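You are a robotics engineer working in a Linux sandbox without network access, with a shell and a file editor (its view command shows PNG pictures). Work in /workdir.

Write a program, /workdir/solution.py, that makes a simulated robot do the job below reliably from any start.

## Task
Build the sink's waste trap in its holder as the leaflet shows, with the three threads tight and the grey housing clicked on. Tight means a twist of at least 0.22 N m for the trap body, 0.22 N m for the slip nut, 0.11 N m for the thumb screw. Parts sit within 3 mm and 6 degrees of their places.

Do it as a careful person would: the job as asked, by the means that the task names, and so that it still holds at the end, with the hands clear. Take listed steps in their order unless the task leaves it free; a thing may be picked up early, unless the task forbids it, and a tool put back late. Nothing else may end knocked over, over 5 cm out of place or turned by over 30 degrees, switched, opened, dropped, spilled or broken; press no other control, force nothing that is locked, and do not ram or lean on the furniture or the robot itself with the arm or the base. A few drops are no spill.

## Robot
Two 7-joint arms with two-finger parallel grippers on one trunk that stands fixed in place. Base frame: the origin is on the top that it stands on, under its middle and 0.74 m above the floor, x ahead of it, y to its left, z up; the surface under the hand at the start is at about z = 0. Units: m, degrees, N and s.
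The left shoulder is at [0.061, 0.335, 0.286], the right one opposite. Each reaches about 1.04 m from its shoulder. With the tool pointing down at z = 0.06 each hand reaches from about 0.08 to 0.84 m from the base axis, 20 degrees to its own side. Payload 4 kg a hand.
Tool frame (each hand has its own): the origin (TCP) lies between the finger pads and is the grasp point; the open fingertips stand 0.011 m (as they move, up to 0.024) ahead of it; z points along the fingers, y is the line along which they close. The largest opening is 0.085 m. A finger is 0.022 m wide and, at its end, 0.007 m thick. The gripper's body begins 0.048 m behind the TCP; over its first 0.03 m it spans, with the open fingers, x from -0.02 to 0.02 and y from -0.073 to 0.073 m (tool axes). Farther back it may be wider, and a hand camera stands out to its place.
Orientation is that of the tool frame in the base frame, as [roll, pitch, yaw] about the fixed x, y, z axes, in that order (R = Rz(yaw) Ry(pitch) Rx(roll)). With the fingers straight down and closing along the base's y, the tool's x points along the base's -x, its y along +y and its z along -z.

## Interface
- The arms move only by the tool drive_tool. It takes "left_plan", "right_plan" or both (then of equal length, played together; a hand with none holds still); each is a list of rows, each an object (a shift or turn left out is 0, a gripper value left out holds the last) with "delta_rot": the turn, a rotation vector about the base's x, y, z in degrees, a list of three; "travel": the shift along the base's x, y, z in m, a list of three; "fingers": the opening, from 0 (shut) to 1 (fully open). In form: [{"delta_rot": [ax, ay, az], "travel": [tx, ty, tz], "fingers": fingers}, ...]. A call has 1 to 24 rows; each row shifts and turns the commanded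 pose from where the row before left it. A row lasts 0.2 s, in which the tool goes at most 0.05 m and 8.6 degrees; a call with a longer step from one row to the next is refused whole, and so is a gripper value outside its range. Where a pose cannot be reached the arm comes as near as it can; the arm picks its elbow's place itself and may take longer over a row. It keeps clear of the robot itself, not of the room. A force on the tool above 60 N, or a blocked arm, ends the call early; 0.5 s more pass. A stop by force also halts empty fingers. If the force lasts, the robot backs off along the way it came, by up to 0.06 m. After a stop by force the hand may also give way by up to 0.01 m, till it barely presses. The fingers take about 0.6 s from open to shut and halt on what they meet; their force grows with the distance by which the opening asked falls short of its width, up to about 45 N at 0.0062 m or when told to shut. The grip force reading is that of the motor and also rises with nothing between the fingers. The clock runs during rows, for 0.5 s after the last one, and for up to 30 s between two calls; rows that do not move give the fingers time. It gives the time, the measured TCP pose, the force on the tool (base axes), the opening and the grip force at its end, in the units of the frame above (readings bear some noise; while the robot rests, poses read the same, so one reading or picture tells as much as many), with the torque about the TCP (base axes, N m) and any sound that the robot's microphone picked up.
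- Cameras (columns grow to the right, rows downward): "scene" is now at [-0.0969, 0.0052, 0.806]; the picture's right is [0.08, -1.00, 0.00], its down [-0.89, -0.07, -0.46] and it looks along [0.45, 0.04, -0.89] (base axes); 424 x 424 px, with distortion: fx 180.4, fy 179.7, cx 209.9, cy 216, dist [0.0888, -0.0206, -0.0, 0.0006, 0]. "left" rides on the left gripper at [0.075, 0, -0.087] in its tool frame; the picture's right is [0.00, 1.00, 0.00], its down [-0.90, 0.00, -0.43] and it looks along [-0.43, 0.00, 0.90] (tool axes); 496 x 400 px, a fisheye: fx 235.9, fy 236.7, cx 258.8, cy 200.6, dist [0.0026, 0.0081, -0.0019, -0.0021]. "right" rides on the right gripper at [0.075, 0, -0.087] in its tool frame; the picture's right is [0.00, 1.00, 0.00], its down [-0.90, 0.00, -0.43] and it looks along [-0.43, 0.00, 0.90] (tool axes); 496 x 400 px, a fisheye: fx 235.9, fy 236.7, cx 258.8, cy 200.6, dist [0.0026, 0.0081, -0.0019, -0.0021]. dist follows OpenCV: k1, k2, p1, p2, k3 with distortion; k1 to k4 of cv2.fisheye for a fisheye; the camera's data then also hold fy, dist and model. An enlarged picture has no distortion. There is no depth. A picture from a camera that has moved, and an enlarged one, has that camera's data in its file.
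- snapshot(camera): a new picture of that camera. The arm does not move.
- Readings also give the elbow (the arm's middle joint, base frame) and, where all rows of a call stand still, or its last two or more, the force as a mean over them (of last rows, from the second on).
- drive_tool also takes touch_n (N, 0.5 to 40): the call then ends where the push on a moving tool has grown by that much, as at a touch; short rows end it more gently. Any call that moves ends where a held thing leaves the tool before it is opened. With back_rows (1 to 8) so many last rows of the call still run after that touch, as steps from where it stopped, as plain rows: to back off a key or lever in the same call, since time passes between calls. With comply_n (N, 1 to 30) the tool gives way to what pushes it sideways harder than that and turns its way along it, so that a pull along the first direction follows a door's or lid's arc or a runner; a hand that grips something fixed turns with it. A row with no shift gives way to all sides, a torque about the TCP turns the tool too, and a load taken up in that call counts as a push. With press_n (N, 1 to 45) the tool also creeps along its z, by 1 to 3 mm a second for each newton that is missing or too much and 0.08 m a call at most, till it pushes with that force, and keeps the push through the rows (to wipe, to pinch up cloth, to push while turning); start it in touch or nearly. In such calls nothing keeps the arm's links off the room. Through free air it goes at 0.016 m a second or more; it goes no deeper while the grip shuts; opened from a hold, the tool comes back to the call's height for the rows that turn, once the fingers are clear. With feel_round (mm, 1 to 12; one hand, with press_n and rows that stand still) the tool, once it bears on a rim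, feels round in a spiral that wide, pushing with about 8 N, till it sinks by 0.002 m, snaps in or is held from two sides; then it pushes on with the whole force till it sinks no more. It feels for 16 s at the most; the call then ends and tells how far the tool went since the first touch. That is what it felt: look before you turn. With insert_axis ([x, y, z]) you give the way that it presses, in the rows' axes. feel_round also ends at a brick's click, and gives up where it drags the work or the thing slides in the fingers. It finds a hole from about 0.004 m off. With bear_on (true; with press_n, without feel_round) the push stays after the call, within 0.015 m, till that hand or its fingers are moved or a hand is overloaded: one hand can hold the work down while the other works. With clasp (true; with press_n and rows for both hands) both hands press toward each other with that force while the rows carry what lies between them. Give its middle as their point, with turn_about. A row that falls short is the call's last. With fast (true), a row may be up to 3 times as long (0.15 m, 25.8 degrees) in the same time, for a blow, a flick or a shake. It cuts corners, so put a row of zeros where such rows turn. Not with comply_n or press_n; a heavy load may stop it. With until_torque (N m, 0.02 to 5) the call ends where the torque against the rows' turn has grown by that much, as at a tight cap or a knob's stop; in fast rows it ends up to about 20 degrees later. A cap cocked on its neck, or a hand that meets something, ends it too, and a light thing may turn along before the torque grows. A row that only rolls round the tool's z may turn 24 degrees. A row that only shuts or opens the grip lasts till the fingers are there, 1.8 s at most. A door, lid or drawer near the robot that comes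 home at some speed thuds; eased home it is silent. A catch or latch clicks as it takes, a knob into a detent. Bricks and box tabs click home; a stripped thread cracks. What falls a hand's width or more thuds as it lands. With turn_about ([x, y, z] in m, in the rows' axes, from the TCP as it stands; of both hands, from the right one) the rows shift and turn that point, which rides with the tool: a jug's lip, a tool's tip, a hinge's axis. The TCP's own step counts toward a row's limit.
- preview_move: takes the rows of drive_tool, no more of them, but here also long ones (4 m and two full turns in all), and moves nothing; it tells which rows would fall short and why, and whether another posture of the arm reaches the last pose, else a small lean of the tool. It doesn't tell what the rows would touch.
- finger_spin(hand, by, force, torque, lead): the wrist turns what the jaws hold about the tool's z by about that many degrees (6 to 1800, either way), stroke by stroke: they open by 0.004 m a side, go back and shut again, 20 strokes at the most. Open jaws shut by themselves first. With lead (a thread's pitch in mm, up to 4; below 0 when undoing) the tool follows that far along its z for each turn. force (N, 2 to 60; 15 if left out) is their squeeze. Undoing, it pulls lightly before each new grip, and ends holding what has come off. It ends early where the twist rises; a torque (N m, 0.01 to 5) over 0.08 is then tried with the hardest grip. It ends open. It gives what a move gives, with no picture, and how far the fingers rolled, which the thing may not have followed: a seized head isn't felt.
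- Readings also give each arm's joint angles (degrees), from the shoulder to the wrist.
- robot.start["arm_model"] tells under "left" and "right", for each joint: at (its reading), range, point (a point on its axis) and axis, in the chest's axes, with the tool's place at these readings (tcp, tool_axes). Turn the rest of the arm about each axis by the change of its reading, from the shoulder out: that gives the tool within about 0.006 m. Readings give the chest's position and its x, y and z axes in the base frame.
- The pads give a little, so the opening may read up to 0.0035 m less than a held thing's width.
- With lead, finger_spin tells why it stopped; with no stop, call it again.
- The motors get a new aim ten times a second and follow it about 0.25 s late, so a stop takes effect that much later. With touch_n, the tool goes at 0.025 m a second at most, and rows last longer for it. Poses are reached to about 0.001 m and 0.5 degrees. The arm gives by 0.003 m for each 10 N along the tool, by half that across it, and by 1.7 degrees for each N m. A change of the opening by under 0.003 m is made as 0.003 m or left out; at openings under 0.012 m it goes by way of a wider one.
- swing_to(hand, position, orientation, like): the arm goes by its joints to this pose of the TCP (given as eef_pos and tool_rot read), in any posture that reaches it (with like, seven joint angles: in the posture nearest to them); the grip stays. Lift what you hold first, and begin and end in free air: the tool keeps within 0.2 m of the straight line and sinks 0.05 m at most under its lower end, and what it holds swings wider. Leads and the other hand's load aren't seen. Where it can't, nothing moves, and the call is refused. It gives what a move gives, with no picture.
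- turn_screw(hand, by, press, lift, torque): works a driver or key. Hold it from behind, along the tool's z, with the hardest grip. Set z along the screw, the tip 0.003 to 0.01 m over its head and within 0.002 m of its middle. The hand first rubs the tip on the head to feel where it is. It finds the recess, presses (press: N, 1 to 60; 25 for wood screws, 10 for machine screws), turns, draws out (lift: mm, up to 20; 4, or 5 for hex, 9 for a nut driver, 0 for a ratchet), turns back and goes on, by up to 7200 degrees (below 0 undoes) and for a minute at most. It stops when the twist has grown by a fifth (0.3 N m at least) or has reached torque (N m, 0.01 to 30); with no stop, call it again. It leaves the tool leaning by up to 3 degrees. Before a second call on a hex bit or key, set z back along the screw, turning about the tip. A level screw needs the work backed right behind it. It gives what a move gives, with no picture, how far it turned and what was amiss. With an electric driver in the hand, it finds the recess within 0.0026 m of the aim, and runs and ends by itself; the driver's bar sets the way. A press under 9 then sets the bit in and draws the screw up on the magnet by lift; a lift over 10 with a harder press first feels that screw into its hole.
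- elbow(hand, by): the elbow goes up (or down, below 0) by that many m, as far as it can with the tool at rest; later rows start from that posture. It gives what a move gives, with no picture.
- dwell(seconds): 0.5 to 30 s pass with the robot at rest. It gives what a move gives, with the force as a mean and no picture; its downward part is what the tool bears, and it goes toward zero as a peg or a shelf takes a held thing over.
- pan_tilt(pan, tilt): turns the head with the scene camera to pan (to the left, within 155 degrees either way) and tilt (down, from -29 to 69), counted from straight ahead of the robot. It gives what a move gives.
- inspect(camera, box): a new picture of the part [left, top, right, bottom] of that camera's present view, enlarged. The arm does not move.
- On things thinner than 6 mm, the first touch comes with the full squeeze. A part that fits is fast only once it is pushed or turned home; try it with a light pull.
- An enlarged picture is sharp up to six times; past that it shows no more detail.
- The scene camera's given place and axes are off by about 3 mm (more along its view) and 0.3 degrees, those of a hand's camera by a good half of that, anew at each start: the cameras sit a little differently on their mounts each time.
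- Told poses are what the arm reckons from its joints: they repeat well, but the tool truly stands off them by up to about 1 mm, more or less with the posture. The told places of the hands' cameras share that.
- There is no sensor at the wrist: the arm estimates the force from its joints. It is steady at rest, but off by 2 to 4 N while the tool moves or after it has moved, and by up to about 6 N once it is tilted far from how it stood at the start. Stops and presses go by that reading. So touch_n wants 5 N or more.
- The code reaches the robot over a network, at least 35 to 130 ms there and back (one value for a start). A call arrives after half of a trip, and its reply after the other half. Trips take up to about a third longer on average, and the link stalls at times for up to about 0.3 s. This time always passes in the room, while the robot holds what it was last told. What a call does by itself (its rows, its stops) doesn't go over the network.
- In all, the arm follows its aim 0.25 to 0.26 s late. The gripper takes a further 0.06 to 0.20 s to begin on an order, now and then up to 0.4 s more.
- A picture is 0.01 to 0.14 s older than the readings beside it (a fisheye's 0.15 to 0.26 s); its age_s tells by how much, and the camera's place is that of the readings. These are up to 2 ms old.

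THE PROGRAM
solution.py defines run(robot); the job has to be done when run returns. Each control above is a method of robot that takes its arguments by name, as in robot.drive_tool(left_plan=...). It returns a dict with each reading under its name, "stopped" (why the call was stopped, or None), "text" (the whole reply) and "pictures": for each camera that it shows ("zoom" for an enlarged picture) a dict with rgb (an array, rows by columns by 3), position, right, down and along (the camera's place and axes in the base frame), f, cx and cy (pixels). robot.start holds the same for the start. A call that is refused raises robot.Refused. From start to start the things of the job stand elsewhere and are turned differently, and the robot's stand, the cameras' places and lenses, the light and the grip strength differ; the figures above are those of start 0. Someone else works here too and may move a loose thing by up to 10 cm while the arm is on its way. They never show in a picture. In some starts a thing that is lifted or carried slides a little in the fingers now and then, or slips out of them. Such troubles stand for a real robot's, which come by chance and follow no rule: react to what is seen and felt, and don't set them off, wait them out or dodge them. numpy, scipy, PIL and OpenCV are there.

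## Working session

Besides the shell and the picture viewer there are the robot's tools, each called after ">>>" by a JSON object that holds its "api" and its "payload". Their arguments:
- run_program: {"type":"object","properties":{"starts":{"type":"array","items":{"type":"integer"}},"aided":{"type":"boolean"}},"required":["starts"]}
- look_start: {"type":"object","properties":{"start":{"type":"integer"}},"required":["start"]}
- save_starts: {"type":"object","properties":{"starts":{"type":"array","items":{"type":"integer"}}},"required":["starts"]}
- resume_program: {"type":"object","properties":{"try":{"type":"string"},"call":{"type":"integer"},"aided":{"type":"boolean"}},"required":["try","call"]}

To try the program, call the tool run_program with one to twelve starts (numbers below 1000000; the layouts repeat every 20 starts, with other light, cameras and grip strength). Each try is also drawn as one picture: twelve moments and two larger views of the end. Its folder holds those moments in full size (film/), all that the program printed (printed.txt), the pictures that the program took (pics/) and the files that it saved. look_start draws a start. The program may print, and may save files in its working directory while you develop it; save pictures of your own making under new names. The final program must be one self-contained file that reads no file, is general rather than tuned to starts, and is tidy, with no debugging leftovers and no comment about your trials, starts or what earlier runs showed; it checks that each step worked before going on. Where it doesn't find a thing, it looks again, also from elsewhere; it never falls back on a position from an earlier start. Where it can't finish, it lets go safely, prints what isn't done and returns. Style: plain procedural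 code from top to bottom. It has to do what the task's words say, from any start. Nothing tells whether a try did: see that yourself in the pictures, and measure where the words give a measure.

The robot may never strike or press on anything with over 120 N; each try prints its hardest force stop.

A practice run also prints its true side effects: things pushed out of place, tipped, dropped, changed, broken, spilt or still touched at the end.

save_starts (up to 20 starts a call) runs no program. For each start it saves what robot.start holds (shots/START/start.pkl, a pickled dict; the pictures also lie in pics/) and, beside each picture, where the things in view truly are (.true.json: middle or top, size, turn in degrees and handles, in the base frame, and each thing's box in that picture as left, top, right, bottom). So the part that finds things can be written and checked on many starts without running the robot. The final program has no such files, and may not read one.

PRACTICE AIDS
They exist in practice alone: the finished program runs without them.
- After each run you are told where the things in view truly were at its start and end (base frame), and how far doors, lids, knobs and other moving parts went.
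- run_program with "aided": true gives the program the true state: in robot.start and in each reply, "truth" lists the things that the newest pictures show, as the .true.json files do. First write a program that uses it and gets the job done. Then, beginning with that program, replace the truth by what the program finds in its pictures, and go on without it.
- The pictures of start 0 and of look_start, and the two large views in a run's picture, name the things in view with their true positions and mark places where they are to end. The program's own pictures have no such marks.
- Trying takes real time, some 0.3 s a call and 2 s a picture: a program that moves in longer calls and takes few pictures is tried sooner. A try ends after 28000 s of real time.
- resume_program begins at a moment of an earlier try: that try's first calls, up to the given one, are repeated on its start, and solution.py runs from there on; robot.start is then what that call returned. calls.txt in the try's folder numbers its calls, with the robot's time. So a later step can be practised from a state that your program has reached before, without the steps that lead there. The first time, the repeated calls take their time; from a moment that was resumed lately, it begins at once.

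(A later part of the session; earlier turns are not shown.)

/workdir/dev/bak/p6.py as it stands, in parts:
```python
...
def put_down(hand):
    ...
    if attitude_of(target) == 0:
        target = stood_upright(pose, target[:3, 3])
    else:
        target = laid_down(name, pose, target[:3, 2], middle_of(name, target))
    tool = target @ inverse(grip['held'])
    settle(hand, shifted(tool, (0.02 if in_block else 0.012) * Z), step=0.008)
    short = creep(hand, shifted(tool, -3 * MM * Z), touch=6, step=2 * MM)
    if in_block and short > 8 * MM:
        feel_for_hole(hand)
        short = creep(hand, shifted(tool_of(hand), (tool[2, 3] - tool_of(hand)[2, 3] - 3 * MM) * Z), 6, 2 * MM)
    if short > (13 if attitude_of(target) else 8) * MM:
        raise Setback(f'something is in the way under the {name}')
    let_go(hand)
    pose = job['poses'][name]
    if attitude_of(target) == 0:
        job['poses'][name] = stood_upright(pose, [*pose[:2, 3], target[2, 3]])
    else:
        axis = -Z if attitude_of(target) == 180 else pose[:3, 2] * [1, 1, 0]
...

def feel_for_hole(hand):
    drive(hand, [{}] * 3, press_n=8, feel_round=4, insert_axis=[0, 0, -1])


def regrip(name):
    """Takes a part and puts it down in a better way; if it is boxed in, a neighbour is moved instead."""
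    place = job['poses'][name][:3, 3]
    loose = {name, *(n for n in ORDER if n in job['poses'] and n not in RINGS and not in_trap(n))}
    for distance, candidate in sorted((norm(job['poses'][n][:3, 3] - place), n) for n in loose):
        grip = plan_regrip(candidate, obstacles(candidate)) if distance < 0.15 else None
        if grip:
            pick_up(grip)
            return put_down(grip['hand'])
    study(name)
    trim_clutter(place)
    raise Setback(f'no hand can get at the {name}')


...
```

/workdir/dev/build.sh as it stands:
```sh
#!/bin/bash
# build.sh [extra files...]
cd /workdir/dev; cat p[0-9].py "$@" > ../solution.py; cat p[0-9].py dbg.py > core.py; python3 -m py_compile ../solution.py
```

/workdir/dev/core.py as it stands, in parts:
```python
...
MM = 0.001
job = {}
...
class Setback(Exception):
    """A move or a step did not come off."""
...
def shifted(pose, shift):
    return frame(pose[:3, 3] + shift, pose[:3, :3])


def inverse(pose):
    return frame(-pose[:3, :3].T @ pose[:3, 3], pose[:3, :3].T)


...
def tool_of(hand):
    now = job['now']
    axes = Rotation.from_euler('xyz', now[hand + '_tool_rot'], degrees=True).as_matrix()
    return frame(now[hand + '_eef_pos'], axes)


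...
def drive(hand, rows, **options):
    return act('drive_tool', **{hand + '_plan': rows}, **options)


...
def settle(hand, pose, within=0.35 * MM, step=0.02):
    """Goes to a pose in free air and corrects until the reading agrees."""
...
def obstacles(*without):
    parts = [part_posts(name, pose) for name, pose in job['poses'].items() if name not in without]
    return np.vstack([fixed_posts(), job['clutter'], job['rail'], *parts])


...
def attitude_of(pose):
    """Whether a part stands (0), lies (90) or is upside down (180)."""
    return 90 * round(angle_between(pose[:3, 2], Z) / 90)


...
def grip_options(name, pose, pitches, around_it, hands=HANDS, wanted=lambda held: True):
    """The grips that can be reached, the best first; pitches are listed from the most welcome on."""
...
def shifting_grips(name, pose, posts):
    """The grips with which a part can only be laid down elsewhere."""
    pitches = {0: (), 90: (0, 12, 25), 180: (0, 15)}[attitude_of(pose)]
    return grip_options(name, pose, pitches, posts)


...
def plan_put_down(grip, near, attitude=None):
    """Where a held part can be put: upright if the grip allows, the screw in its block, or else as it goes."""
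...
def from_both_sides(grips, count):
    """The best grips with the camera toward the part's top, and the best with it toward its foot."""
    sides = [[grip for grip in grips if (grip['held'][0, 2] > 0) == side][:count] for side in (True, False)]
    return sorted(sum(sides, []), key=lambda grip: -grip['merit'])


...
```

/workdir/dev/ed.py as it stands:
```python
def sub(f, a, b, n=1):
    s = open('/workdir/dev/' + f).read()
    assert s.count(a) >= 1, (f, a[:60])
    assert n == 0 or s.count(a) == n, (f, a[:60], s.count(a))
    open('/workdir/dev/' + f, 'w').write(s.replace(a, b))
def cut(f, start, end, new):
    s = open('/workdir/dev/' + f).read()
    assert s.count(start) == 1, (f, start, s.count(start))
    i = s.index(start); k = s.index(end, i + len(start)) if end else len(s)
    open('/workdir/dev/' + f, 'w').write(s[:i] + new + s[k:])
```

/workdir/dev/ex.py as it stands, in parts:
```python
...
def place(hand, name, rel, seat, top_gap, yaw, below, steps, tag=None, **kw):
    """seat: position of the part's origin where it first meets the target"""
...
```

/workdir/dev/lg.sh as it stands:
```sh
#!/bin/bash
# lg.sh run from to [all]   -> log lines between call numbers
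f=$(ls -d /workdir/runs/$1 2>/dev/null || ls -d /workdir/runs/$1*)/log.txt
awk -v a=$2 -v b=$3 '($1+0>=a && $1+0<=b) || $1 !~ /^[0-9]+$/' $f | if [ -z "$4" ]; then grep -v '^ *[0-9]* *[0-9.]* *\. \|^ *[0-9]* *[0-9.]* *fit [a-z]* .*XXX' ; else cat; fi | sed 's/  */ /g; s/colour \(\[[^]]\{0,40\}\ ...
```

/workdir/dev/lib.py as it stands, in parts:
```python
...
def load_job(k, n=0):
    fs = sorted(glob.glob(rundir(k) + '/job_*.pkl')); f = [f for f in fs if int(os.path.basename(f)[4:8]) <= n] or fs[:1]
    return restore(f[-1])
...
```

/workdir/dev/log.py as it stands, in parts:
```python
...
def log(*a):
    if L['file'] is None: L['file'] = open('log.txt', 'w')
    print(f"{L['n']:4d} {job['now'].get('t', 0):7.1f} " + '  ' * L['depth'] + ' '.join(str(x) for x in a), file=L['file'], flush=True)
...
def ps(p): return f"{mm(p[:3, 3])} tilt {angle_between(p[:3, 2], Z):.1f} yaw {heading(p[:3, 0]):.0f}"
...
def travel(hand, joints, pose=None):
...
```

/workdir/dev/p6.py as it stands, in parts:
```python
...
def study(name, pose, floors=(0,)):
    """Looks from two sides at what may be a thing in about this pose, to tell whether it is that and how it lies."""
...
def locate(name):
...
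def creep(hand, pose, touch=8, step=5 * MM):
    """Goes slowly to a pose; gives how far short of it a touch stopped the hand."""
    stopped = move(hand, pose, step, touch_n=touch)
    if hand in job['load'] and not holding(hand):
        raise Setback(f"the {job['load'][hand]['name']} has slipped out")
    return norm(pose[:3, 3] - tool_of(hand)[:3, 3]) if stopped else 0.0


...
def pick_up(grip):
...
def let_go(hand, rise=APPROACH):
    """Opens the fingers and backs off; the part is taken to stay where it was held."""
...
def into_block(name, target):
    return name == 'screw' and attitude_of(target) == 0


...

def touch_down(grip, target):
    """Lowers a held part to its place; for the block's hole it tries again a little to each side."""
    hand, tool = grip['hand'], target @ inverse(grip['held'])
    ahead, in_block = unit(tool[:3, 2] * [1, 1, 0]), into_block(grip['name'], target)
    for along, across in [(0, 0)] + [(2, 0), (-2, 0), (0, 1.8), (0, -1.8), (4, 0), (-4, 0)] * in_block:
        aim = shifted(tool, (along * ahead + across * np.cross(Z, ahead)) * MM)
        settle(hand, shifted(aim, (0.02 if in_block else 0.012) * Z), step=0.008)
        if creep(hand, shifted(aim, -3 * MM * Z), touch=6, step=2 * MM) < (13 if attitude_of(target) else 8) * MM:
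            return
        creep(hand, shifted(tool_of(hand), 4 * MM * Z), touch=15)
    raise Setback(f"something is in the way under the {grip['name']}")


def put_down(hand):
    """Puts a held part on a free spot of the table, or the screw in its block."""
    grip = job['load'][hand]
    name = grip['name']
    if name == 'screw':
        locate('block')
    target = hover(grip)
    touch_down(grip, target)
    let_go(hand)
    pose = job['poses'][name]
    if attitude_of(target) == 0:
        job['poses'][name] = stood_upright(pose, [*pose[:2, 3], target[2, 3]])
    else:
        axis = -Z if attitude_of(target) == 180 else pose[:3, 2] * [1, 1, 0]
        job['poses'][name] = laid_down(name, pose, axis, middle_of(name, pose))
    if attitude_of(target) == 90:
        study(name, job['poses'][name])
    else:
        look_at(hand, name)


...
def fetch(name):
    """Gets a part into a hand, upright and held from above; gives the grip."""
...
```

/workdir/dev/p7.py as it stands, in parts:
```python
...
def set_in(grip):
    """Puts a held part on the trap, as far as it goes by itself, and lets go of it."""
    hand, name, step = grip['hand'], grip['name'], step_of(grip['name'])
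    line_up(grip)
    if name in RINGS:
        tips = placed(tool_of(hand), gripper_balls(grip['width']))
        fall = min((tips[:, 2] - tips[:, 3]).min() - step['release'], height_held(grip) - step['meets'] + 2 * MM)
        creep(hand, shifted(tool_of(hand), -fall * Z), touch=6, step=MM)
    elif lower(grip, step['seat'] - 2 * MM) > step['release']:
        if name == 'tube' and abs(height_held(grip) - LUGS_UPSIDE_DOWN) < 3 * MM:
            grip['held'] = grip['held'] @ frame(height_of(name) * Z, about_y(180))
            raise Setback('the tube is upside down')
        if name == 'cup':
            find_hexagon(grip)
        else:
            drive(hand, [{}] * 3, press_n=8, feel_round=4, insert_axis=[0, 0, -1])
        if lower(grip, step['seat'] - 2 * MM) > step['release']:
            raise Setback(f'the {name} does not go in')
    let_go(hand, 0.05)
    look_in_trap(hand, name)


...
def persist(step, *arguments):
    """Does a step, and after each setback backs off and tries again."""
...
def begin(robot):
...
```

>>> {"api": "resume_program", "payload": {"try": "065_start120", "call": 668, "aided": true}}

```text
start 120: the program ran to its end; ended at 6054 s after 1268 calls; force stops 0; side effects: none; picture: runs/067_start120/film.png
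truly, at the start (base frame, m): trap cup middle [0.138, -0.062, 0.031], turned -163.0 degrees; cup seal middle [0.265, 0.089, 0.011], turned -92.0 degrees; dip tube middle [0.24, -0.087, 0.03], turned 105.0 degrees; inlet pipe middle [0.341, 0.14, 0.048], turned -9.0 degrees; pipe washer middle [0.35, 0.086, 0.012], turned -92.0 degrees; waste gasket middle [0.435, 0.083, 0.011], turned -92.0 degrees; waste strainer middle [0.439, -0.132, 0.006], turned 93.0 degrees; trap body middle [0.347, -0.256, 0.025], turned -86.0 degrees; slip nut middle [0.173, 0.11, 0.012], turned 148.0 degrees; waste housing middle [0.451, 0.243, 0.023], turned -177.0 degrees; thumb screw middle [0.226, 0.011, 0.01], turned -39.0 degrees; trap leaflet middle [0.614, 0.012, 0.133], turned -88.0 degrees; soap grate middle [0.378, -0.355, 0.007], turned -86.0 degrees; short flask middle [0.438, -0.435, 0.04], turned -90.0 degrees; seal rest middle [0.35, 0.086, 0.005], turned -92.0 degrees; black pump head middle [0.265, -0.36, 0.009], turned -90.0 degrees
truly, at the end (base frame, m): trap cup middle [0.348, -0.051, 0.043], turned -30.0 degrees; cup seal middle [0.349, -0.051, 0.059], turned -96.0 degrees; dip tube middle [0.349, -0.051, 0.067], turned 99.0 degrees; inlet pipe middle [0.402, 0.03, 0.017], turned -63.0 degrees; waste gasket middle [0.44, 0.104, 0.009], turned -110.0 degrees; waste strainer middle [0.432, -0.14, 0.006], turned 95.0 degrees; trap body middle [0.483, -0.087, 0.025], turned -62.0 degrees; slip nut middle [0.201, 0.114, 0.012], turned 145.0 degrees; waste housing middle [0.349, -0.051, 0.107], turned -20.0 degrees; thumb screw middle [0.226, 0.011, 0.01], turned -39.0 degrees; bamboo tray middle [0.308, 0.75, 0.018], turned -90.0 degrees; stone stand middle [0.323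, -0.632, 0.011], turned -90.0 degrees; black collar middle [0.258, -0.435, 0.013], turned -90.0 degrees; tall flask middle [0.438, -0.835, 0.055], turned -90.0 degrees; bristle head middle [0.443, -0.735, 0.023], turned -90.0 degrees; long pump tube middle [0.408, -0.964, 0.07], turned -90.0 degrees
Setback: the housing is not where it was seen.
Setback: the housing is not to be seen on the trap.
Setback: the housing is nowhere to be seen.
Setback: the housing is nowhere to be seen.
Setback: the housing is nowhere to be seen.
Setback: the housing is nowhere to be seen.
Setback: no hand can get at the housing.
Setback: no hand can get at the housing.
built ['cup', 'seal', 'tube', 'body', 'pipe', 'washer', 'nut']
```

>>> {"api": "resume_program", "payload": {"try": "065_start122", "call": 748, "aided": true}}

```text
start 122: the program ran to its end; ended at 2195 s after 142 calls; force stops 0; side effects: none; picture: runs/068_start122/film.png
truly, at the start (base frame, m): trap cup middle [0.188, -0.227, 0.031], turned -132.0 degrees; cup seal middle [0.19, 0.081, 0.011], turned -87.0 degrees; dip tube middle [0.232, -0.087, 0.03], turned 144.0 degrees; inlet pipe middle [0.294, 0.009, 0.048], turned 30.0 degrees; pipe washer middle [0.275, 0.085, 0.012], turned -87.0 degrees; waste gasket middle [0.36, 0.089, 0.011], turned -87.0 degrees; waste strainer middle [0.447, 0.244, 0.006], turned 4.0 degrees; trap body middle [0.34, -0.188, 0.025], turned 154.0 degrees; slip nut middle [0.454, -0.047, 0.012], turned 138.0 degrees; waste housing middle [0.106, 0.205, 0.023], turned -27.0 degrees; thumb screw middle [0.348, 0.325, 0.01], turned 74.0 degrees; trap leaflet middle [0.622, 0.01, 0.133], turned -90.0 degrees; screw block middle [0.288, 0.265, 0.011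], turned -90.0 degrees; seal rest middle [0.275, 0.085, 0.005], turned -87.0 degrees; soap grate middle [0.378, -0.355, 0.007], turned -86.0 degrees; black pump head middle [0.264, -0.36, 0.009], turned -90.0 degrees
truly, at the end (base frame, m): trap cup middle [0.348, -0.05, 0.043], turned -91.0 degrees; cup seal middle [0.347, -0.049, 0.059], turned -86.0 degrees; dip tube middle [0.348, -0.05, 0.067], turned 142.0 degrees; inlet pipe middle [0.348, -0.05, 0.145], turned 37.0 degrees; pipe washer middle [0.348, -0.05, 0.146], turned -90.0 degrees; waste gasket middle [0.348, -0.05, 0.219], turned -82.0 degrees; waste strainer middle [0.348, -0.05, 0.218], turned 18.0 degrees; trap body middle [0.348, -0.067, 0.102], turned -91.0 degrees; slip nut middle [0.348, -0.05, 0.141], turned 121.0 degrees; waste housing middle [0.348, -0.05, 0.198], turned -132.0 degrees; thumb screw middle [0.348, -0.05, 0.22], turned -106.0 degrees; bamboo tray middle [0.308, 0.75, 0.018], turned -90.0 degrees; stone stand middle [0.323, -0.632, 0.011], turned -90.0 degrees; black collar middle [0.258, -0.435, 0.013], turned -90.0 degrees; tall flask middle [0.438, -0.835, 0.055], turned -90.0 degrees; bristle head middle [0.443, -0.735, 0.023], turned -90.0 degrees
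Setback: something is in the way under the screw.
built ['cup', 'seal', 'tube', 'body', 'pipe', 'washer', 'nut', 'housing', 'gasket', 'strainer', 'screw']
```

```bash
cd /workdir/dev; W=210 ./lg.sh 068_start122 763 850 all | cut -c1-200
```

```text
 763 1735.9 . swing_ r -> [304.8 256.2 101.1] F[-0.3 -1.9 1.5] w20.0 j7 -55
 764 1737.0 . drive_ r 3r -> [304.8 256.1 100.5] F[-0.3 -1.8 1.2] w20.0 j7 -55
 765 1737.0 . inspec - {'camera': 'right', 'box': [206, 153, 325, 272]}
 765 1737.0 held screw q=0.72 [288.8 264.5 55.5] tilt 0.9 yaw 150 moved [-0.6 0.4 -0.5] | TRUE [289.0 265.0 76.0] tilt 0 yaw -29.0 z [56.0 97.0] err [-0.5 -0.4 0.0]
 765 1737.0 > look_at right block
 766 1737.0 . inspec - {'camera': 'right', 'box': [207, 67, 326, 186]}
 766 1737.0 fit1 block q=0.69 [290.0 263.5 -0.0] tilt 0.0 yaw 0 | TRUE [288.0 265.0 11.0] tilt 0 yaw -90.0 z [0.0 22.0] err [2.0 -1.5 -0.0]
 766 1737.0 < look_at [290.0 263.5 -0.0] tilt 0.0 yaw 0 
 767 1737.0 . inspec - {'camera': 'right', 'box': [216, 77, 314, 174]}
 768 1739.9 . drive_ r 7r -> [303.4 256.6 70.6] F[ 0.8 -1.8 0.6] w20.0 j7 -53
 769 1741.7 . drive_ r 12r {'touch_n': 6} -> [303.6 256.6 65.0] F[ 0.8 -2.8 0.4] w20.0 j7 -53 STOP r6 the force on the tool changed by as much as was asked; the commanded pose now lies on the row's li
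 770 1742.4 . drive_ r 1r {'touch_n': 15} -> [303.6 256.8 69.5] F[ 1.8 -2.4 0.6] w20.0 j7 -53
 771 1743.8 . drive_ r 4r -> [301.9 257.7 70.5] F[ 1.6 -2.5 0.1] w20.0 j7 -54
 772 1745.6 . drive_ r 12r {'touch_n': 6} -> [302.1 258.0 64.5] F[ 0.8 -0.7 0.5] w20.0 j7 -53 STOP r6 the force on the tool changed by as much as was asked; the commanded pose now lies on the row's li
 773 1746.4 . drive_ r 1r {'touch_n': 15} -> [301.3 258.0 69.4] F[ 0.6 -2.1 -0.3] w20.0 j7 -53
 774 1747.7 . drive_ r 4r -> [306.0 255.6 70.3] F[-0.4 -0.5 0.3] w20.0 j7 -54
 775 1749.1 . drive_ r 4r -> [306.0 255.7 70.4] F[-0.4 -0.5 0.3] w20.0 j7 -54
 776 1750.4 . drive_ r 4r -> [304.9 255.5 71.1] F[ 0.9 -1. 0.9] w20.0 j7 -53
 777 1751.8 . drive_ r 4r -> [305.1 256.2 70.5] F[ 1. -2. 0.3] w20.0 j7 -53
 778 1753.2 . drive_ r 4r -> [305.4 255.3 70.3] F[ 0.8 -1.6 0.5] w20.0 j7 -53
 779 1754.9 . drive_ r 12r {'touch_n': 6} -> [305.5 255.6 65.9] F[ 0.1 -2.4 2. ] w20.0 j7 -53 STOP r6 the force on the tool changed by as much as was asked; the commanded pose now lies on the row's li
 780 1755.6 . drive_ r 1r {'touch_n': 15} -> [305.6 255.5 70.0] F[-0.2 -2.3 0.5] w20.0 j7 -54
 781 1757.0 . drive_ r 4r -> [302.8 255.2 71.0] F[-0.7 -1.6 0.2] w20.0 j7 -53
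 782 1758.6 . drive_ r 12r {'touch_n': 6} -> [303.0 255.4 66.1] F[ 0.7 -1.7 2.5] w20.0 j7 -52 STOP r5 the force on the tool changed by as much as was asked; the commanded pose now lies on the row's li
 783 1759.3 . drive_ r 1r {'touch_n': 15} -> [302.8 255.3 70.0] F[ 1.1 -2.1 -0.3] w20.0 j7 -53
 784 1760.7 . drive_ r 4r -> [304.8 258.2 70.4] F[-0.4 -1.9 0.7] w20.0 j7 -53
 785 1762.4 . drive_ r 12r {'touch_n': 6} -> [304.9 258.1 66.0] F[ 0.5 -2. 3.9] w20.0 j7 -53 STOP r6 the force on the tool changed by as much as was asked; the commanded pose now lies on the row's lin
 786 1763.3 . drive_ r 1r {'touch_n': 15} -> [304.0 257.8 70.2] F[ 1.3 -0.7 0.8] w20.0 j7 -54
 787 1764.7 . drive_ r 4r -> [301.0 259.6 70.3] F[ 1.5 -1. 0.6] w20.0 j7 -53
 788 1766.0 . drive_ r 4r -> [300.3 258.6 70.9] F[ 1. -2.3 0.1] w20.0 j7 -54
 789 1767.4 . drive_ r 4r -> [300.3 258.6 70.6] F[ 1.2 -2.4 0.2] w20.0 j7 -54
 790 1769.1 . drive_ r 12r {'touch_n': 6} -> [300.2 259.0 66.1] F[-0.1 -2.6 2.4] w20.0 j7 -53 STOP r6 the force on the tool changed by as much as was asked; the commanded pose now lies on the row's li
 791 1769.8 . drive_ r 1r {'touch_n': 15} -> [300.0 258.8 70.0] F[ 1.4 -1.6 -0.2] w20.0 j7 -53
 792 1771.4 . drive_ r 5r -> [307.3 254.9 69.9] F[-0.5 -1.5 -0.3] w20.0 j7 -54
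 793 1772.7 . drive_ r 4r -> [307.3 254.7 71.0] F[-0.2 -1.1 -0.4] w20.0 j7 -53
 794 1774.4 . drive_ r 12r {'touch_n': 6} -> [307.4 254.7 65.9] F[ 1.1 -2. 2.6] w20.0 j7 -53 STOP r6 the force on the tool changed by as much as was asked; the commanded pose now lies on the row's lin
 795 1775.2 . drive_ r 1r {'touch_n': 15} -> [307.5 254.6 70.1] F[-0.1 -2.6 0.3] w20.0 j7 -53
 795 1775.2 !! put_down: something is in the way under the screw 
 795 1775.2 !! regrip: something is in the way under the screw 
 795 1775.2 !! install: something is in the way under the screw 
 795 1775.2 > withdraw 
 796 1776.0 . drive_ r 1r -> [307.1 254.5 74.7] F[-0.1 -1.4 -0.2] w20.0 j7 -53
 797 1777.9 . drive_ r 7r -> [330.1 242.1 123.5] F[ 0.3 -1.8 0.6] w20.0 j7 -57
 797 1777.9 > install screw
 797 1777.9 > put_down right
 798 1779.0 . swing_ r -> [306.0 254.6 100.2] F[ 1.1 -2.5 1.4] w20.0 j7 -55
 799 1780.1 . drive_ r 3r -> [306.3 254.4 100.6] F[ 1.2 -2.5 1.5] w20.0 j7 -55
 800 1780.1 . inspec - {'camera': 'right', 'box': [206, 152, 325, 270]}
 800 1780.1 held screw q=0.74 [289.9 263.2 56.4] tilt 0.5 yaw 150 moved [0.2 0.0 0.5] | TRUE [291.0 264.0 77.0] tilt 1 yaw -29.0 z [56.0 98.0] err [-1.2 -0.9 -0.1]
 800 1780.1 > look_at right block
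 801 1780.1 . inspec - {'camera': 'right', 'box': [206, 66, 325, 185]}
 801 1780.1 fit1 block q=0.68 [288.4 265.8 0.0] tilt 0.0 yaw 0 | TRUE [287.0 267.0 11.0] tilt 0 yaw -90.0 z [0.0 22.0] err [1.4 -1.2 0.0]
 801 1780.1 < look_at [288.4 265.8 0.0] tilt 0.0 yaw 0 
 802 1780.1 . inspec - {'camera': 'right', 'box': [214, 79, 310, 175]}
 803 1783.0 . drive_ r 7r -> [302.3 259.7 69.7] F[ 0.1 -2.8 0.9] w20.0 j7 -54
 804 1784.4 . drive_ r 4r -> [302.4 258.9 70.6] F[ 0.6 -2. 0.6] w20.0 j7 -54
 805 1787.3 . drive_ r 12r {'touch_n': 6} -> [302.6 259.4 50.0] F[ 0.6 -3. 4. ] w20.0 j7 -53
 805 1787.3 > let_go right
 806 1788.3 . drive_ r 1r f=38.2 -> [302.8 259.2 48.1] F[ 0.5 -2.1 1.1] w38.9 j7 -53
 807 1790.8 . drive_ r 10r -> [333.3 241.8 114.3] F[ 1.5 -1.9 -0.1] w38.9 j7 -57
 807 1790.8 > look_at right screw
 808 1790.8 . inspec - {'camera': 'right', 'box': [220, 96, 306, 181]}
 808 1790.8 fit1 screw q=0.73 [288.5 267.0 6.0] tilt 0.0 yaw 150 | TRUE [287.0 268.0 27.0] tilt 0 yaw -29.0 z [6.0 47.0] err [1.5 -1.0 -0.5]
 808 1790.8 < look_at [288.5 267.0 6.0] tilt 0.0 yaw 150 
 808 1790.8 > pick_up screw right lean 0 w 20.2 room 11.6
 809 1792.9 . drive_ r 1r f=38.2 -> [333.2 241.8 114.3] F[ 1.5 -1.8 -0.1] w38.9 j7 -57
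 810 1802.2 . swing_ r -> [288.4 267.1 131.2] F[-1.3 0.2 0.3] w38.9 j7 111
 811 1803.3 . drive_ r 3r -> [288.5 267.0 131.3] F[-1.2 0.2 0.2] w38.9 j7 111
 811 1803.3 > look_at right screw
 812 1803.3 . inspec - {'camera': 'right', 'box': [220, 144, 303, 227]}
 812 1803.3 fit1 screw q=0.76 [287.8 268.0 6.0] tilt 0.0 yaw 150 | TRUE [287.0 268.0 27.0] tilt 0 yaw -29.0 z [6.0 47.0] err [0.8 -0.0 -0.5]
 812 1803.3 < look_at [287.8 268.0 6.0] tilt 0.0 yaw 150 
 813 1807.1 . drive_ r 15r {'touch_n': 10} -> [288.6 267.9 59.9] F[ 0.6 -0.4 2. ] w38.9 j7 111
 814 1808.5 . drive_ r 4r -> [288.6 268.0 60.2] F[ 0.7 -0.3 1.6] w38.9 j7 111
 815 1809.8 . drive_ r 4r -> [287.6 268.2 60.3] F[ 0.3 -0.1 0.4] w38.9 j7 111
 816 1811.0 . drive_ r 3r {'touch_n': 7} -> [287.8 268.3 55.6] F[-0.8 -0.4 1. ] w38.9 j7 112
 817 1812.1 . drive_ r 1r f=10.2 -> [287.8 268.3 55.7] F[-0.8 -0.4 1.2] w20.0 j7 112
 818 1813.5 . drive_ r 4r -> [288.0 268.0 80.8] F[-0.5 -1.2 -2.2] w20.0 j7 112
 819 1815.0 . drive_ r 5r -> [287.2 268.7 114.4] F[-0.8 -1.1 -0.5] w20.0 j7 111
 819 1815.0 > set_in screw right lean 0 w 20.2 room 11.6
 819 1815.0 > line_up screw right lean 0 w 20.2 room 11.6
 820 1817.6 . swing_ r -> [348.6 -50.7 299.9] F[-0.7 0.4 -0.8] w20.0 j7 136
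 821 1818.8 . drive_ r 3r -> [348.3 -50.0 299.8] F[-0.9 0.5 -0.2] w20.0 j7 136
 822 1818.8 . inspec - {'camera': 'right', 'box': [219, 187, 304, 272]}
 822 1818.8 held screw q=0.84 [348.4 -50.4 249.4] tilt 0.2 yaw 150 moved [0.1 -0.1 -0.7] | TRUE [348.0 -50.0 270.0] tilt 0 yaw -29.0 z [250.0 291.0] err [0.4 -0.5 -0.1]
 823 1820.1 . drive_ r 1r {'touch_n': 8} -> [348.1 -50.0 299.6] F[-1.2 1.3 -0.5] w20.0 j7 136
 824 1821.7 . drive_ r 5r {'touch_n': 8} -> [348.9 -50.8 278.7] F[-0.5 -0.7 0. ] w20.0 j7 136
 825 1822.8 . drive_ r 3r -> [348.8 -50.8 279.1] F[-0.5 -0.6 0. ] w20.0 j7 136
 826 1822.8 . inspec - {'camera': 'right', 'box': [214, 164, 309, 258]}
 826 1822.8 held screw q=0.83 [348.9 -51.4 228.5] tilt 0.1 yaw 150 moved [-0.0 -0.2 -0.2] | TRUE [348.0 -51.0 250.0] tilt 0 yaw -29.0 z [229.0 270.0] err [0.9 -0.4 -1.0]
 827 1825.1 . drive_ r 6r -> [349.0 -50.9 270.4] F[-1.6 -0.5 1.2] w20.0 j7 136
 828 1826.5 . drive_ r 4r -> [349.2 -49.6 270.2] F[-1.3 -0.6 0.7] w20.0 j7 136
 829 1828.0 . drive_ r 4r -> [349.3 -50.7 270.3] F[-2.1 -0.9 -0.1] w20.0 j7 136
 830 1829.3 . drive_ r 4r -> [349.6 -50.2 270.7] F[-1.6 -1. -0.8] w20.0 j7 136
 831 1830.7 . drive_ r 4r -> [348.0 -50.2 270.6] F[-1.2 -0.9 -0.4] w20.0 j7 136
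 831 1830.7 > lower screw right lean 0 w 20.2 room 11.6 
 832 1833.5 . drive_ r 12r {'touch_n': 6} -> [349.1 -50.2 255.3] F[-1.2 -1.5 2.2] w20.0 j7 136 STOP r11 the force on the tool changed by as much as was asked; the commanded pose now lies on the row's 
 832 1833.5 < lower 204.7 
 832 1833.5 > let_go right 
 833 1834.4 . drive_ r 1r f=38.2 -> [349.0 -50.2 255.3] F[-1.3 -1.5 1.5] w38.9 j7 136
 834 1836.6 . drive_ r 8r -> [348.8 -50.5 305.4] F[-0.9 -0.4 -0.4] w38.9 j7 136
 834 1836.6 > look_in_trap right screw
 835 1836.6 . inspec - {'camera': 'right', 'box': [220, 158, 302, 241]}
 835 1836.6 fit1 screw q=0.84 [349.0 -50.6 205.4] tilt 0.0 yaw 0 | TRUE [348.0 -50.0 226.0] tilt 0 yaw -29.0 z [205.0 246.0] err [1.0 -0.6 -0.1]
 835 1836.6 < look_in_trap [349.0 -50.6 205.4] tilt 0.0 yaw 0 
 835 1836.6 > tighten screw
 835 1836.6 > hold_housing 
 836 1838.5 . drive_ l 1r f=68.0 -> [157.1 693.4 309.6] F[-0.6 -0.9 -0.2] w67.9 j7 1
 837 1842.6 . swing_ r -> [435.3 -434.8 307.2] F[-2.1 0.7 -0.1] w38.9 j7 68
 838 1846.8 . swing_ r -> [157.1 -693.8 309.2] F[-1. -1.2 1.1] w38.9 j7 1
 839 1849.5 . swing_ l -> [386.3 347.6 200.9] F[-3.7 -1. -0.1] w67.9 j7 0
 840 1852.2 . swing_ l -> [364.4 41.6 182.4] F[-1.8 -0.2 1. ] w67.9 j7 1
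 841 1853.3 . drive_ l 3r -> [364.4 41.8 181.5] F[-2. -0.6 1.5] w67.9 j7 0
 842 1853.3 . inspec - {'camera': 'left', 'box': [216, 168, 301, 252]}
 843 1857.4 . drive_ l 17r {'touch_n': 10} -> [350.7 -38.1 180.3] F[-3.5 -0.4 0.5] w67.9 j7 2
 844 1858.8 . drive_ l 4r -> [350.5 -37.4 180.5] F[-3.5 -0.7 0.5] w67.9 j7 2
 845 1859.9 . drive_ l 1r f=30.0 -> [350.5 -37.4 180.5] F[-3.5 -0.7 0.4] w39.7 j7 2
 845 1859.9 > grip_in_trap screw 
 846 1860.8 . drive_ r 1r f=38.2 -> [157.5 -693.7 309.3] F[-0.7 -1. 1.2] w38.9 j7 1
 847 1864.2 . swing_ r -> [435.2 -434.8 319.9] F[-0.7 -1.5 0.8] w38.9 j7 1
 848 1867.4 . swing_ r -> [348.5 -50.9 330.2] F[-0.2 -0.6 0.4] w38.9 j7 0
 849 1868.6 . drive_ r 3r -> [348.8 -51.1 330.3] F[-0.2 -0.7 0.4] w38.9 j7 0
 849 1868.6 > look_in_trap right screw
 850 1868.6 . inspec - {'camera': 'right', 'box': [219, 147, 301, 229]}
 850 1868.6 fit1 screw q=0.81 [348.6 -50.8 204.7] tilt 0.0 yaw 0 | TRUE [348.0 -50.0 226.0] tilt 0 yaw -29.0 z [205.0 246.0] err [0.6 -0.8 -0.8]
 850 1868.6 < look_in_trap [348.6 -50.8 204.7] tilt 0.0 yaw 0 
```

```bash
cd /workdir/runs; for f in 04[146]_*/log.txt 059_*/log.txt 06[015]_*/log.txt; do awk -v f=${f%/log.txt} '/look_at .* block/ && /> /{p=1; s=""} p&&/touch_n.: 6/{match($0,/-> \[[^]]*\] F\[[^]]*\]/); s=s" T"substr($0,RSTART+3,RLENGTH-3)} p&&/feel_round/{match($0,/-> \[[^]]*\]/); s=s" FEEL"substr($0,RSTART+3,RLENGTH-3); match($0,/STOP r3 .{20}/); s=s" "substr($0,RSTART+8,20)} p&&(/let_go/||/!! put_down/){print f, s, ($0~/!!/?"FAIL":""); p=0}' $f; done | sed 's/  */ /g' | cut -c1-210
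```

```text
041_start4 T[244.5 200.5 49.9] F[-1.9 -1.3 1.2] 
041_start5 T[203.0 400.0 65.5] F[1.5 4.2 5.2] FEEL[199.6 401.9 49.5] 289.2 . drive_ T[199.6 402.1 49.4] F[1. 4.4 5.1] 
041_start6 FAIL
041_start6 FAIL
041_start6 FAIL
041_start8 T[268.2 161.9 67.1] F[3.1 0.1 3.2] FEEL[271.3 159.6 50.6] 177.4 . drive_ T[271.3 159.8 50.4] F[ 3. -1.4 6. ] 
044_start10 T[296.9 281.7 66.5] F[-0.3 1.7 -0.3] FEEL[299.3 278.4 50.1] 461.2 . drive_ T[299.3 278.5 49.8] F[-0.7 1.7 4.1] 
044_start11 T[272.7 257.8 51.6] F[ 1. -1.3 2.7] 
044_start3 T[288.3 247.7 53.0] F[-0.4 -1.4 3.7] 
044_start6 T[288.3 248.3 52.6] F[-1. 2.7 4.6] 
044_start7 T[280.5 451.1 51.5] F[0.3 1.8 1.7] 
044_start9 T[279.6 248.6 50.1] F[ 2.3 -1. -1.3] 
046_start13 T[274.2 254.5 52.2] F[-0.3 1.4 1.6] 
046_start15 T[304.0 256.4 50.0] F[-0.1 -0.8 0.8] 
046_start16 T[278.4 148.5 49.7] F[2.5 1.9 1.7] 
046_start17 T[279.4 149.8 52.5] F[-2.2 -0.4 -1.7] 
059_start40 T[278.9 247.7 50.5] F[-1.3 -2.3 3.8] 
059_start41 T[296.4 450.3 52.3] F[2. 2.8 5.1] 
059_start42 T[305.2 255.8 51.1] F[ 1.1 -1.9 3.9] 
059_start44 T[253.1 141.2 54.4] F[0.8 2.3 2.9] 
059_start45 T[196.1 399.4 47.7] F[ 2.6 -0.8 5.2] 
059_start48 T[277.9 149.6 51.7] F[ 3. -2.5 0.2] 
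059_start52 T[283.8 397.6 51.4] F[0.8 1.1 2.4] 
059_start54 T[287.8 247.6 51.9] F[-1.3 -2.8 -0.4] 
059_start58 T[196.4 401.0 48.2] F[-1.1 -0.6 4.2] 
059_start59 T[270.1 165.2 51.5] F[2.5 1.1 1.5] 
061_start47 T[279.6 448.8 51.4] F[-0.3 2. 4.3] 
061_start49 T[304.5 256.3 49.5] F[ 0.4 -2.1 1.9] 
061_start51 T[274.6 253.2 52.6] F[0.3 1.6 3.9] 
061_start53 T[274.7 257.1 51.0] F[ 0.7 -0.1 1.5] 
061_start55 T[303.5 256.1 49.5] F[ 2.2 -1.5 0.7] 
061_start56 T[297.3 182.0 50.3] F[-2.1 0.2 0.8] 
061_start57 T[279.4 150.7 51.7] F[ 2.5 -1.4 2.4] 
061_start68 T[305.8 152.3 65.5] F[-0.8 2.2 1.9] FEEL[304.3 154.8 62.7] 384.3 . drive_ T[305.8 154.7 62.2] F[-2.4 2.3 1.2] FAIL
061_start68 T[291.2 164.5 70.0] F[-0.7 0.5 2.3] FEEL[286.7 162.0 53.5] 405.8 . drive_ r T[286.8 162.3 53.4] F[-1.6 0.5 4.1] 
065_start121 T[278.7 450.6 51.3] F[-1.5 -5.4 2.5] 
065_start122 T[308.0 254.0 66.2] F[ 1.3 -1.4 2. ] FEEL[303.9 251.4 63.0] 767.9 . drive_ T[304.1 251.0 62.6] F[ 1. -1.5 1.6] FAIL
065_start122 T[308.6 246.4 60.4] F[ 0.4 -1.3 1.2] FEEL[302.9 248.2 52.8] 790.2 . drive_ r T[302.6 249.2 51.6] F[ 0.9 -1.1 1.5] FAIL
065_start123 T[289.0 244.7 67.8] F[ 0.3 -1.4 -0.8] FEEL[288.8 247.8 51.4] 899.2 . drive_ T[288.8 247.8 51.2] F[-0.7 -3.1 5.4] 
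065_start125 T[197.6 399.9 67.5] F[-2.1 2.1 2.6] FEEL[198.0 396.0 50.4] 757.6 . drive_ T[198.0 396.1 50.3] F[-1.9 2. 5. ] 
065_start126 T[288.5 248.7 53.2] F[1.6 1. 3.6] 
065_start129 T[278.6 248.8 50.4] F[ 2.1 -0.9 1.5] 
```

```bash
cd /workdir/dev; python3 - <<'E'
exec(open('/workdir/dev/ed.py').read())
cut('p6.py', 'def touch_down(grip, target):', 'def put_down(hand):', '''def feel_for_hole(hand):
    drive(hand, [{}] * 3, press_n=8, feel_round=4, insert_axis=[0, 0, -1])


def touch_down(grip, target):
    """Lowers a held part until it bears on its place."""
    hand, tool, in_block = grip['hand'], target @ inverse(grip['held']), into_block(grip['name'], target)
    settle(hand, shifted(tool, (0.02 if in_block else 0.012) * Z), step=0.008)
    short = creep(hand, shifted(tool, -3 * MM * Z), touch=6, step=2 * MM)
    if in_block and short > 8 * MM:
        feel_for_hole(hand)
        short = creep(hand, shifted(tool_of(hand), (tool[2, 3] - tool_of(hand)[2, 3] - 3 * MM) * Z), 6, 2 * MM)
    if short > (13 if attitude_of(target) else 8) * MM:
        raise Setback(f"something is in the way under the {grip['name']}")


''')
sub('p7.py', '''            drive(hand, [{}] * 3, press_n=8, feel_round=4, insert_axis=[0, 0, -1])
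''', '''            feel_for_hole(hand)
''')
E
cat > t7.py <<'E'

def flip(name):
    grips = grip_options(name, job['poses'][name], (60,), obstacles(name))
    grip = next(g for g in from_both_sides(grips, 4) if plan_put_down(g, job['poses'][name][:3, 3], 118)[0] > 0.005)
    pick_up(grip); grip = job['load'][grip['hand']]
    room, target, joints = plan_put_down(grip, job['poses']['holder'][:3, 3], 118)
    travel(grip['hand'], joints, shifted(target, 0.04 * Z) @ inverse(grip['held']))
    touch_down(grip, target); let_go(grip['hand'])
    study(name, job['poses'][name]); locate(name); log('FLIPPED', ps(job['poses'][name]))
def shift_it(name):
    grip = shifting_grips(name, job['poses'][name], obstacles(name))[0]
    pick_up(grip); put_down(grip['hand']); log('SHIFTED', ps(job['poses'][name]))
def fetch_back(name):
    grip = fetch(name); log('FETCHED', name); put_down(grip['hand'])
def run(robot):
    global ATTEMPTS
    ATTEMPTS = 2
    try:
        begin(robot); persist(clear_the_view); persist(get_bearings)
        persist(flip, 'nut'); persist(shift_it, 'nut'); persist(fetch_back, 'nut'); persist(fetch_back, 'screw')
    except Exception:
        log(traceback.format_exc()); print(traceback.format_exc()[-600:])
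E
echo none > until.txt; ./build.sh log.py t7.py
```

```text
(no output)
```

>>> {"api": "run_program", "payload": {"starts": [127,122], "aided": true}}

```text
start 127: the program ran to its end; ended at 146 s after 57 calls; force stops 0; side effects: none; picture: runs/069_start127/film.png
truly, at the start (base frame, m): trap cup middle [0.244, 0.009, 0.031], turned 47.0 degrees; cup seal middle [0.29, 0.271, 0.011], turned -101.0 degrees; dip tube middle [0.475, 0.157, 0.03], turned 108.0 degrees; inlet pipe middle [0.229, 0.097, 0.048], turned 114.0 degrees; pipe washer middle [0.373, 0.254, 0.012], turned -101.0 degrees; waste gasket middle [0.457, 0.237, 0.011], turned -101.0 degrees; waste strainer middle [0.158, 0.426, 0.006], turned 103.0 degrees; trap body middle [0.415, -0.035, 0.025], turned 66.0 degrees; slip nut middle [0.383, 0.392, 0.012], turned -174.0 degrees; waste housing middle [0.178, 0.294, 0.023], turned 179.0 degrees; thumb screw middle [0.2, 0.152, 0.01], turned 7.0 degrees; seal rest middle [0.373, 0.254, 0.005], turned -101.0 degrees; soap grate middle [0.378, -0.155, 0.007], turned -86.0 degrees; trap leaflet middle [0.622, 0.21, 0.133], turned -90.0 degrees; screw block middle [0.288, 0.465, 0.011], turned -90.0 degrees; black pump head middle [0.264, -0.16, 0.009], turned -90.0 degrees
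truly, at the end (base frame, m): trap cup middle [0.244, 0.009, 0.031], turned 47.0 degrees; cup seal middle [0.29, 0.271, 0.011], turned -101.0 degrees; dip tube middle [0.475, 0.157, 0.03], turned 108.0 degrees; inlet pipe middle [0.229, 0.097, 0.048], turned 114.0 degrees; pipe washer middle [0.373, 0.254, 0.012], turned -101.0 degrees; waste gasket middle [0.457, 0.237, 0.011], turned -101.0 degrees; waste strainer middle [0.158, 0.426, 0.006], turned 103.0 degrees; trap body middle [0.415, -0.035, 0.025], turned 66.0 degrees; slip nut middle [0.383, 0.392, 0.012], turned -174.0 degrees; waste housing middle [0.178, 0.294, 0.023], turned 179.0 degrees; thumb screw middle [0.2, 0.152, 0.01], turned 7.0 degrees; seal rest middle [0.373, 0.254, 0.005], turned -101.0 degrees; trap leaflet middle [0.622, 0.21, 0.133], turned -90.0 degrees; soap grate middle [0.378, -0.155, 0.007], turned -86.0 degrees; screw block middle [0.288, 0.465, 0.011], turned -90.0 degrees; black pump head middle [0.264, -0.16, 0.009], turned -90.0 degrees
Traceback (most recent call last):
  File "solution.py", line 2676, in run
    persist(flip, 'nut'); persist(shift_it, 'nut'); persist(fetch_back, 'nut'); persist(fetch_back, 'screw')
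    ~~~~~~~^^^^^^^^^^^^^
  File "solution.py", line 2446, in persist
    step(*arguments)
    ~~~~^^^^^^^^^^^^
  File "solution.py", line 2660, in flip
    grip = next(g for g in from_both_sides(grips, 4) if plan_put_down(g, job['poses'][name][:3, 3], 118)[0] > 0.005)
StopIteration

start 122: the program ran to its end; ended at 139 s after 57 calls; force stops 0; side effects: none; picture: runs/069_start122/film.png
truly, at the start (base frame, m): trap cup middle [0.188, -0.227, 0.031], turned -132.0 degrees; cup seal middle [0.19, 0.081, 0.011], turned -87.0 degrees; dip tube middle [0.232, -0.087, 0.03], turned 144.0 degrees; inlet pipe middle [0.294, 0.009, 0.048], turned 30.0 degrees; pipe washer middle [0.275, 0.085, 0.012], turned -87.0 degrees; waste gasket middle [0.36, 0.089, 0.011], turned -87.0 degrees; waste strainer middle [0.447, 0.244, 0.006], turned 4.0 degrees; trap body middle [0.34, -0.188, 0.025], turned 154.0 degrees; slip nut middle [0.454, -0.047, 0.012], turned 138.0 degrees; waste housing middle [0.106, 0.205, 0.023], turned -27.0 degrees; thumb screw middle [0.348, 0.325, 0.01], turned 74.0 degrees; trap leaflet middle [0.622, 0.01, 0.133], turned -90.0 degrees; screw block middle [0.288, 0.265, 0.011], turned -90.0 degrees; seal rest middle [0.275, 0.085, 0.005], turned -87.0 degrees; soap grate middle [0.378, -0.355, 0.007], turned -86.0 degrees; black pump head middle [0.264, -0.36, 0.009], turned -90.0 degrees
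truly, at the end (base frame, m): trap cup middle [0.188, -0.227, 0.031], turned -132.0 degrees; cup seal middle [0.19, 0.081, 0.011], turned -87.0 degrees; dip tube middle [0.232, -0.087, 0.03], turned 144.0 degrees; inlet pipe middle [0.294, 0.009, 0.048], turned 30.0 degrees; pipe washer middle [0.275, 0.085, 0.012], turned -87.0 degrees; waste gasket middle [0.36, 0.089, 0.011], turned -87.0 degrees; waste strainer middle [0.447, 0.244, 0.006], turned 4.0 degrees; trap body middle [0.34, -0.188, 0.025], turned 154.0 degrees; slip nut middle [0.454, -0.047, 0.012], turned 138.0 degrees; waste housing middle [0.106, 0.205, 0.023], turned -27.0 degrees; thumb screw middle [0.348, 0.325, 0.01], turned 74.0 degrees; seal rest middle [0.275, 0.085, 0.005], turned -87.0 degrees; trap leaflet middle [0.622, 0.01, 0.133], turned -90.0 degrees; soap grate middle [0.378, -0.355, 0.007], turned -86.0 degrees; black pump head middle [0.264, -0.36, 0.009], turned -90.0 degrees; screw block middle [0.288, 0.265, 0.011], turned -90.0 degrees
Traceback (most recent call last):
  File "solution.py", line 2676, in run
    persist(flip, 'nut'); persist(shift_it, 'nut'); persist(fetch_back, 'nut'); persist(fetch_back, 'screw')
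    ~~~~~~~^^^^^^^^^^^^^
  File "solution.py", line 2446, in persist
    step(*arguments)
    ~~~~^^^^^^^^^^^^
  File "solution.py", line 2660, in flip
    grip = next(g for g in from_both_sides(grips, 4) if plan_put_down(g, job['poses'][name][:3, 3], 118)[0] > 0.005)
StopIteration
```

```bash
cd /workdir/dev; for s in 127 122; do W=170 ./lg.sh 069_start$s 50 400 | grep -v 'fit[12] .*q=0\.[0-3]' | cut -c1-150 | awk '{k=$1" "$3" "$4} k!=l; {l=k}'; done
```

```text
 51 128.4 fit1 holder q=0.88 [350.4 149.6 -4.1] tilt 0.0 yaw -0 
 54 142.9 fit1 holder q=0.89 [347.7 152.1 -4.1] tilt 0.0 yaw -0 
 57 146.0 fit1 holder q=0.89 [348.5 151.9 -3.9] tilt 0.0 yaw -0 
 57 146.0 < calibrate [348.4 150.1 0.0] tilt 0.0 yaw -0 mounts [-0.2 1.9 1.5][ 0. -0.1 -0.05] [1.1 0.9 -4.2][ 0.25 -0.12 -0.08] 
 57 146.0 Traceback (most recent call last):
 File "solution.py", line 2676, in run
 persist(flip, 'nut'); persist(shift_it, 'nut'); persist(fetch_back, 'nut'); persist(fetch_back, 'screw')
 ~~~~~~~^^^^^^^^^^^^^
 File "solution.py", line 2446, in persist
 step(*arguments)
 ~~~~^^^^^^^^^^^^
 File "solution.py", line 2660, in flip
 grip = next(g for g in from_both_sides(grips, 4) if plan_put_down(g, job['poses'][name][:3, 3], 118)[0] > 0.005)
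StopIteration

 51 121.3 fit1 holder q=0.90 [350.3 -49.1 -3.7] tilt 0.0 yaw 0 
 54 135.6 fit1 holder q=0.90 [346.5 -49.5 -3.9] tilt 0.0 yaw 0 
 57 138.7 fit1 holder q=0.90 [346.2 -49.3 -4.2] tilt 0.0 yaw 0 
 57 138.7 < calibrate [348.4 -50.5 0.0] tilt 0.0 yaw 0 mounts [1.3 0.3 0.0][-0.14 -0.04 -0.04] [-1.1 -0.5 -4.5][-0.13 -0.02 -0.01] 
 57 138.7 Traceback (most recent call last):
 File "solution.py", line 2676, in run
 persist(flip, 'nut'); persist(shift_it, 'nut'); persist(fetch_back, 'nut'); persist(fetch_back, 'screw')
 ~~~~~~~^^^^^^^^^^^^^
 File "solution.py", line 2446, in persist
 step(*arguments)
 ~~~~^^^^^^^^^^^^
 File "solution.py", line 2660, in flip
 grip = next(g for g in from_both_sides(grips, 4) if plan_put_down(g, job['poses'][name][:3, 3], 118)[0] > 0.005)
StopIteration
```

```bash
cd /workdir/dev; cat > x4.py <<'E'
exec(open('/workdir/dev/lib.py').read())
for run_ in ('065_start127','065_start122'):
  load_job(run_, 57); name='nut'
  for pitch in (45,52,60):
    grips = grip_options(name, job['poses'][name], (pitch,), obstacles(name))
    print(run_, pitch, len(grips), [(att, [round(plan_put_down(g, job['poses'][name][:3, 3], att)[0]*1e3) for g in from_both_sides(grips, 1)]) for att in (105,110,116)], flush=True)
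E
OMP_NUM_THREADS=1 timeout 500 python3 x4.py
```

```text
065_start127 45 38 [(105, [-8, 21]), (110, [-21, 15]), (116, [-35, 5])]
065_start127 52 20 [(105, [8]), (110, [-4]), (116, [-19])]
065_start127 60 18 [(105, [25]), (110, [16]), (116, [1])]
065_start122 45 37 [(105, [-8, 25]), (110, [-21, 18]), (116, [-35, 6])]
065_start122 52 16 [(105, [8]), (110, [-4]), (116, [-19])]
065_start122 60 9 [(105, [21]), (110, [16]), (116, [1])]
```

```bash
cd /workdir/dev; sed -i 's/(60,), obst/(45,), obst/; s/118)/113)/g' t7.py; ./build.sh log.py t7.py
```

```text
(no output)
```

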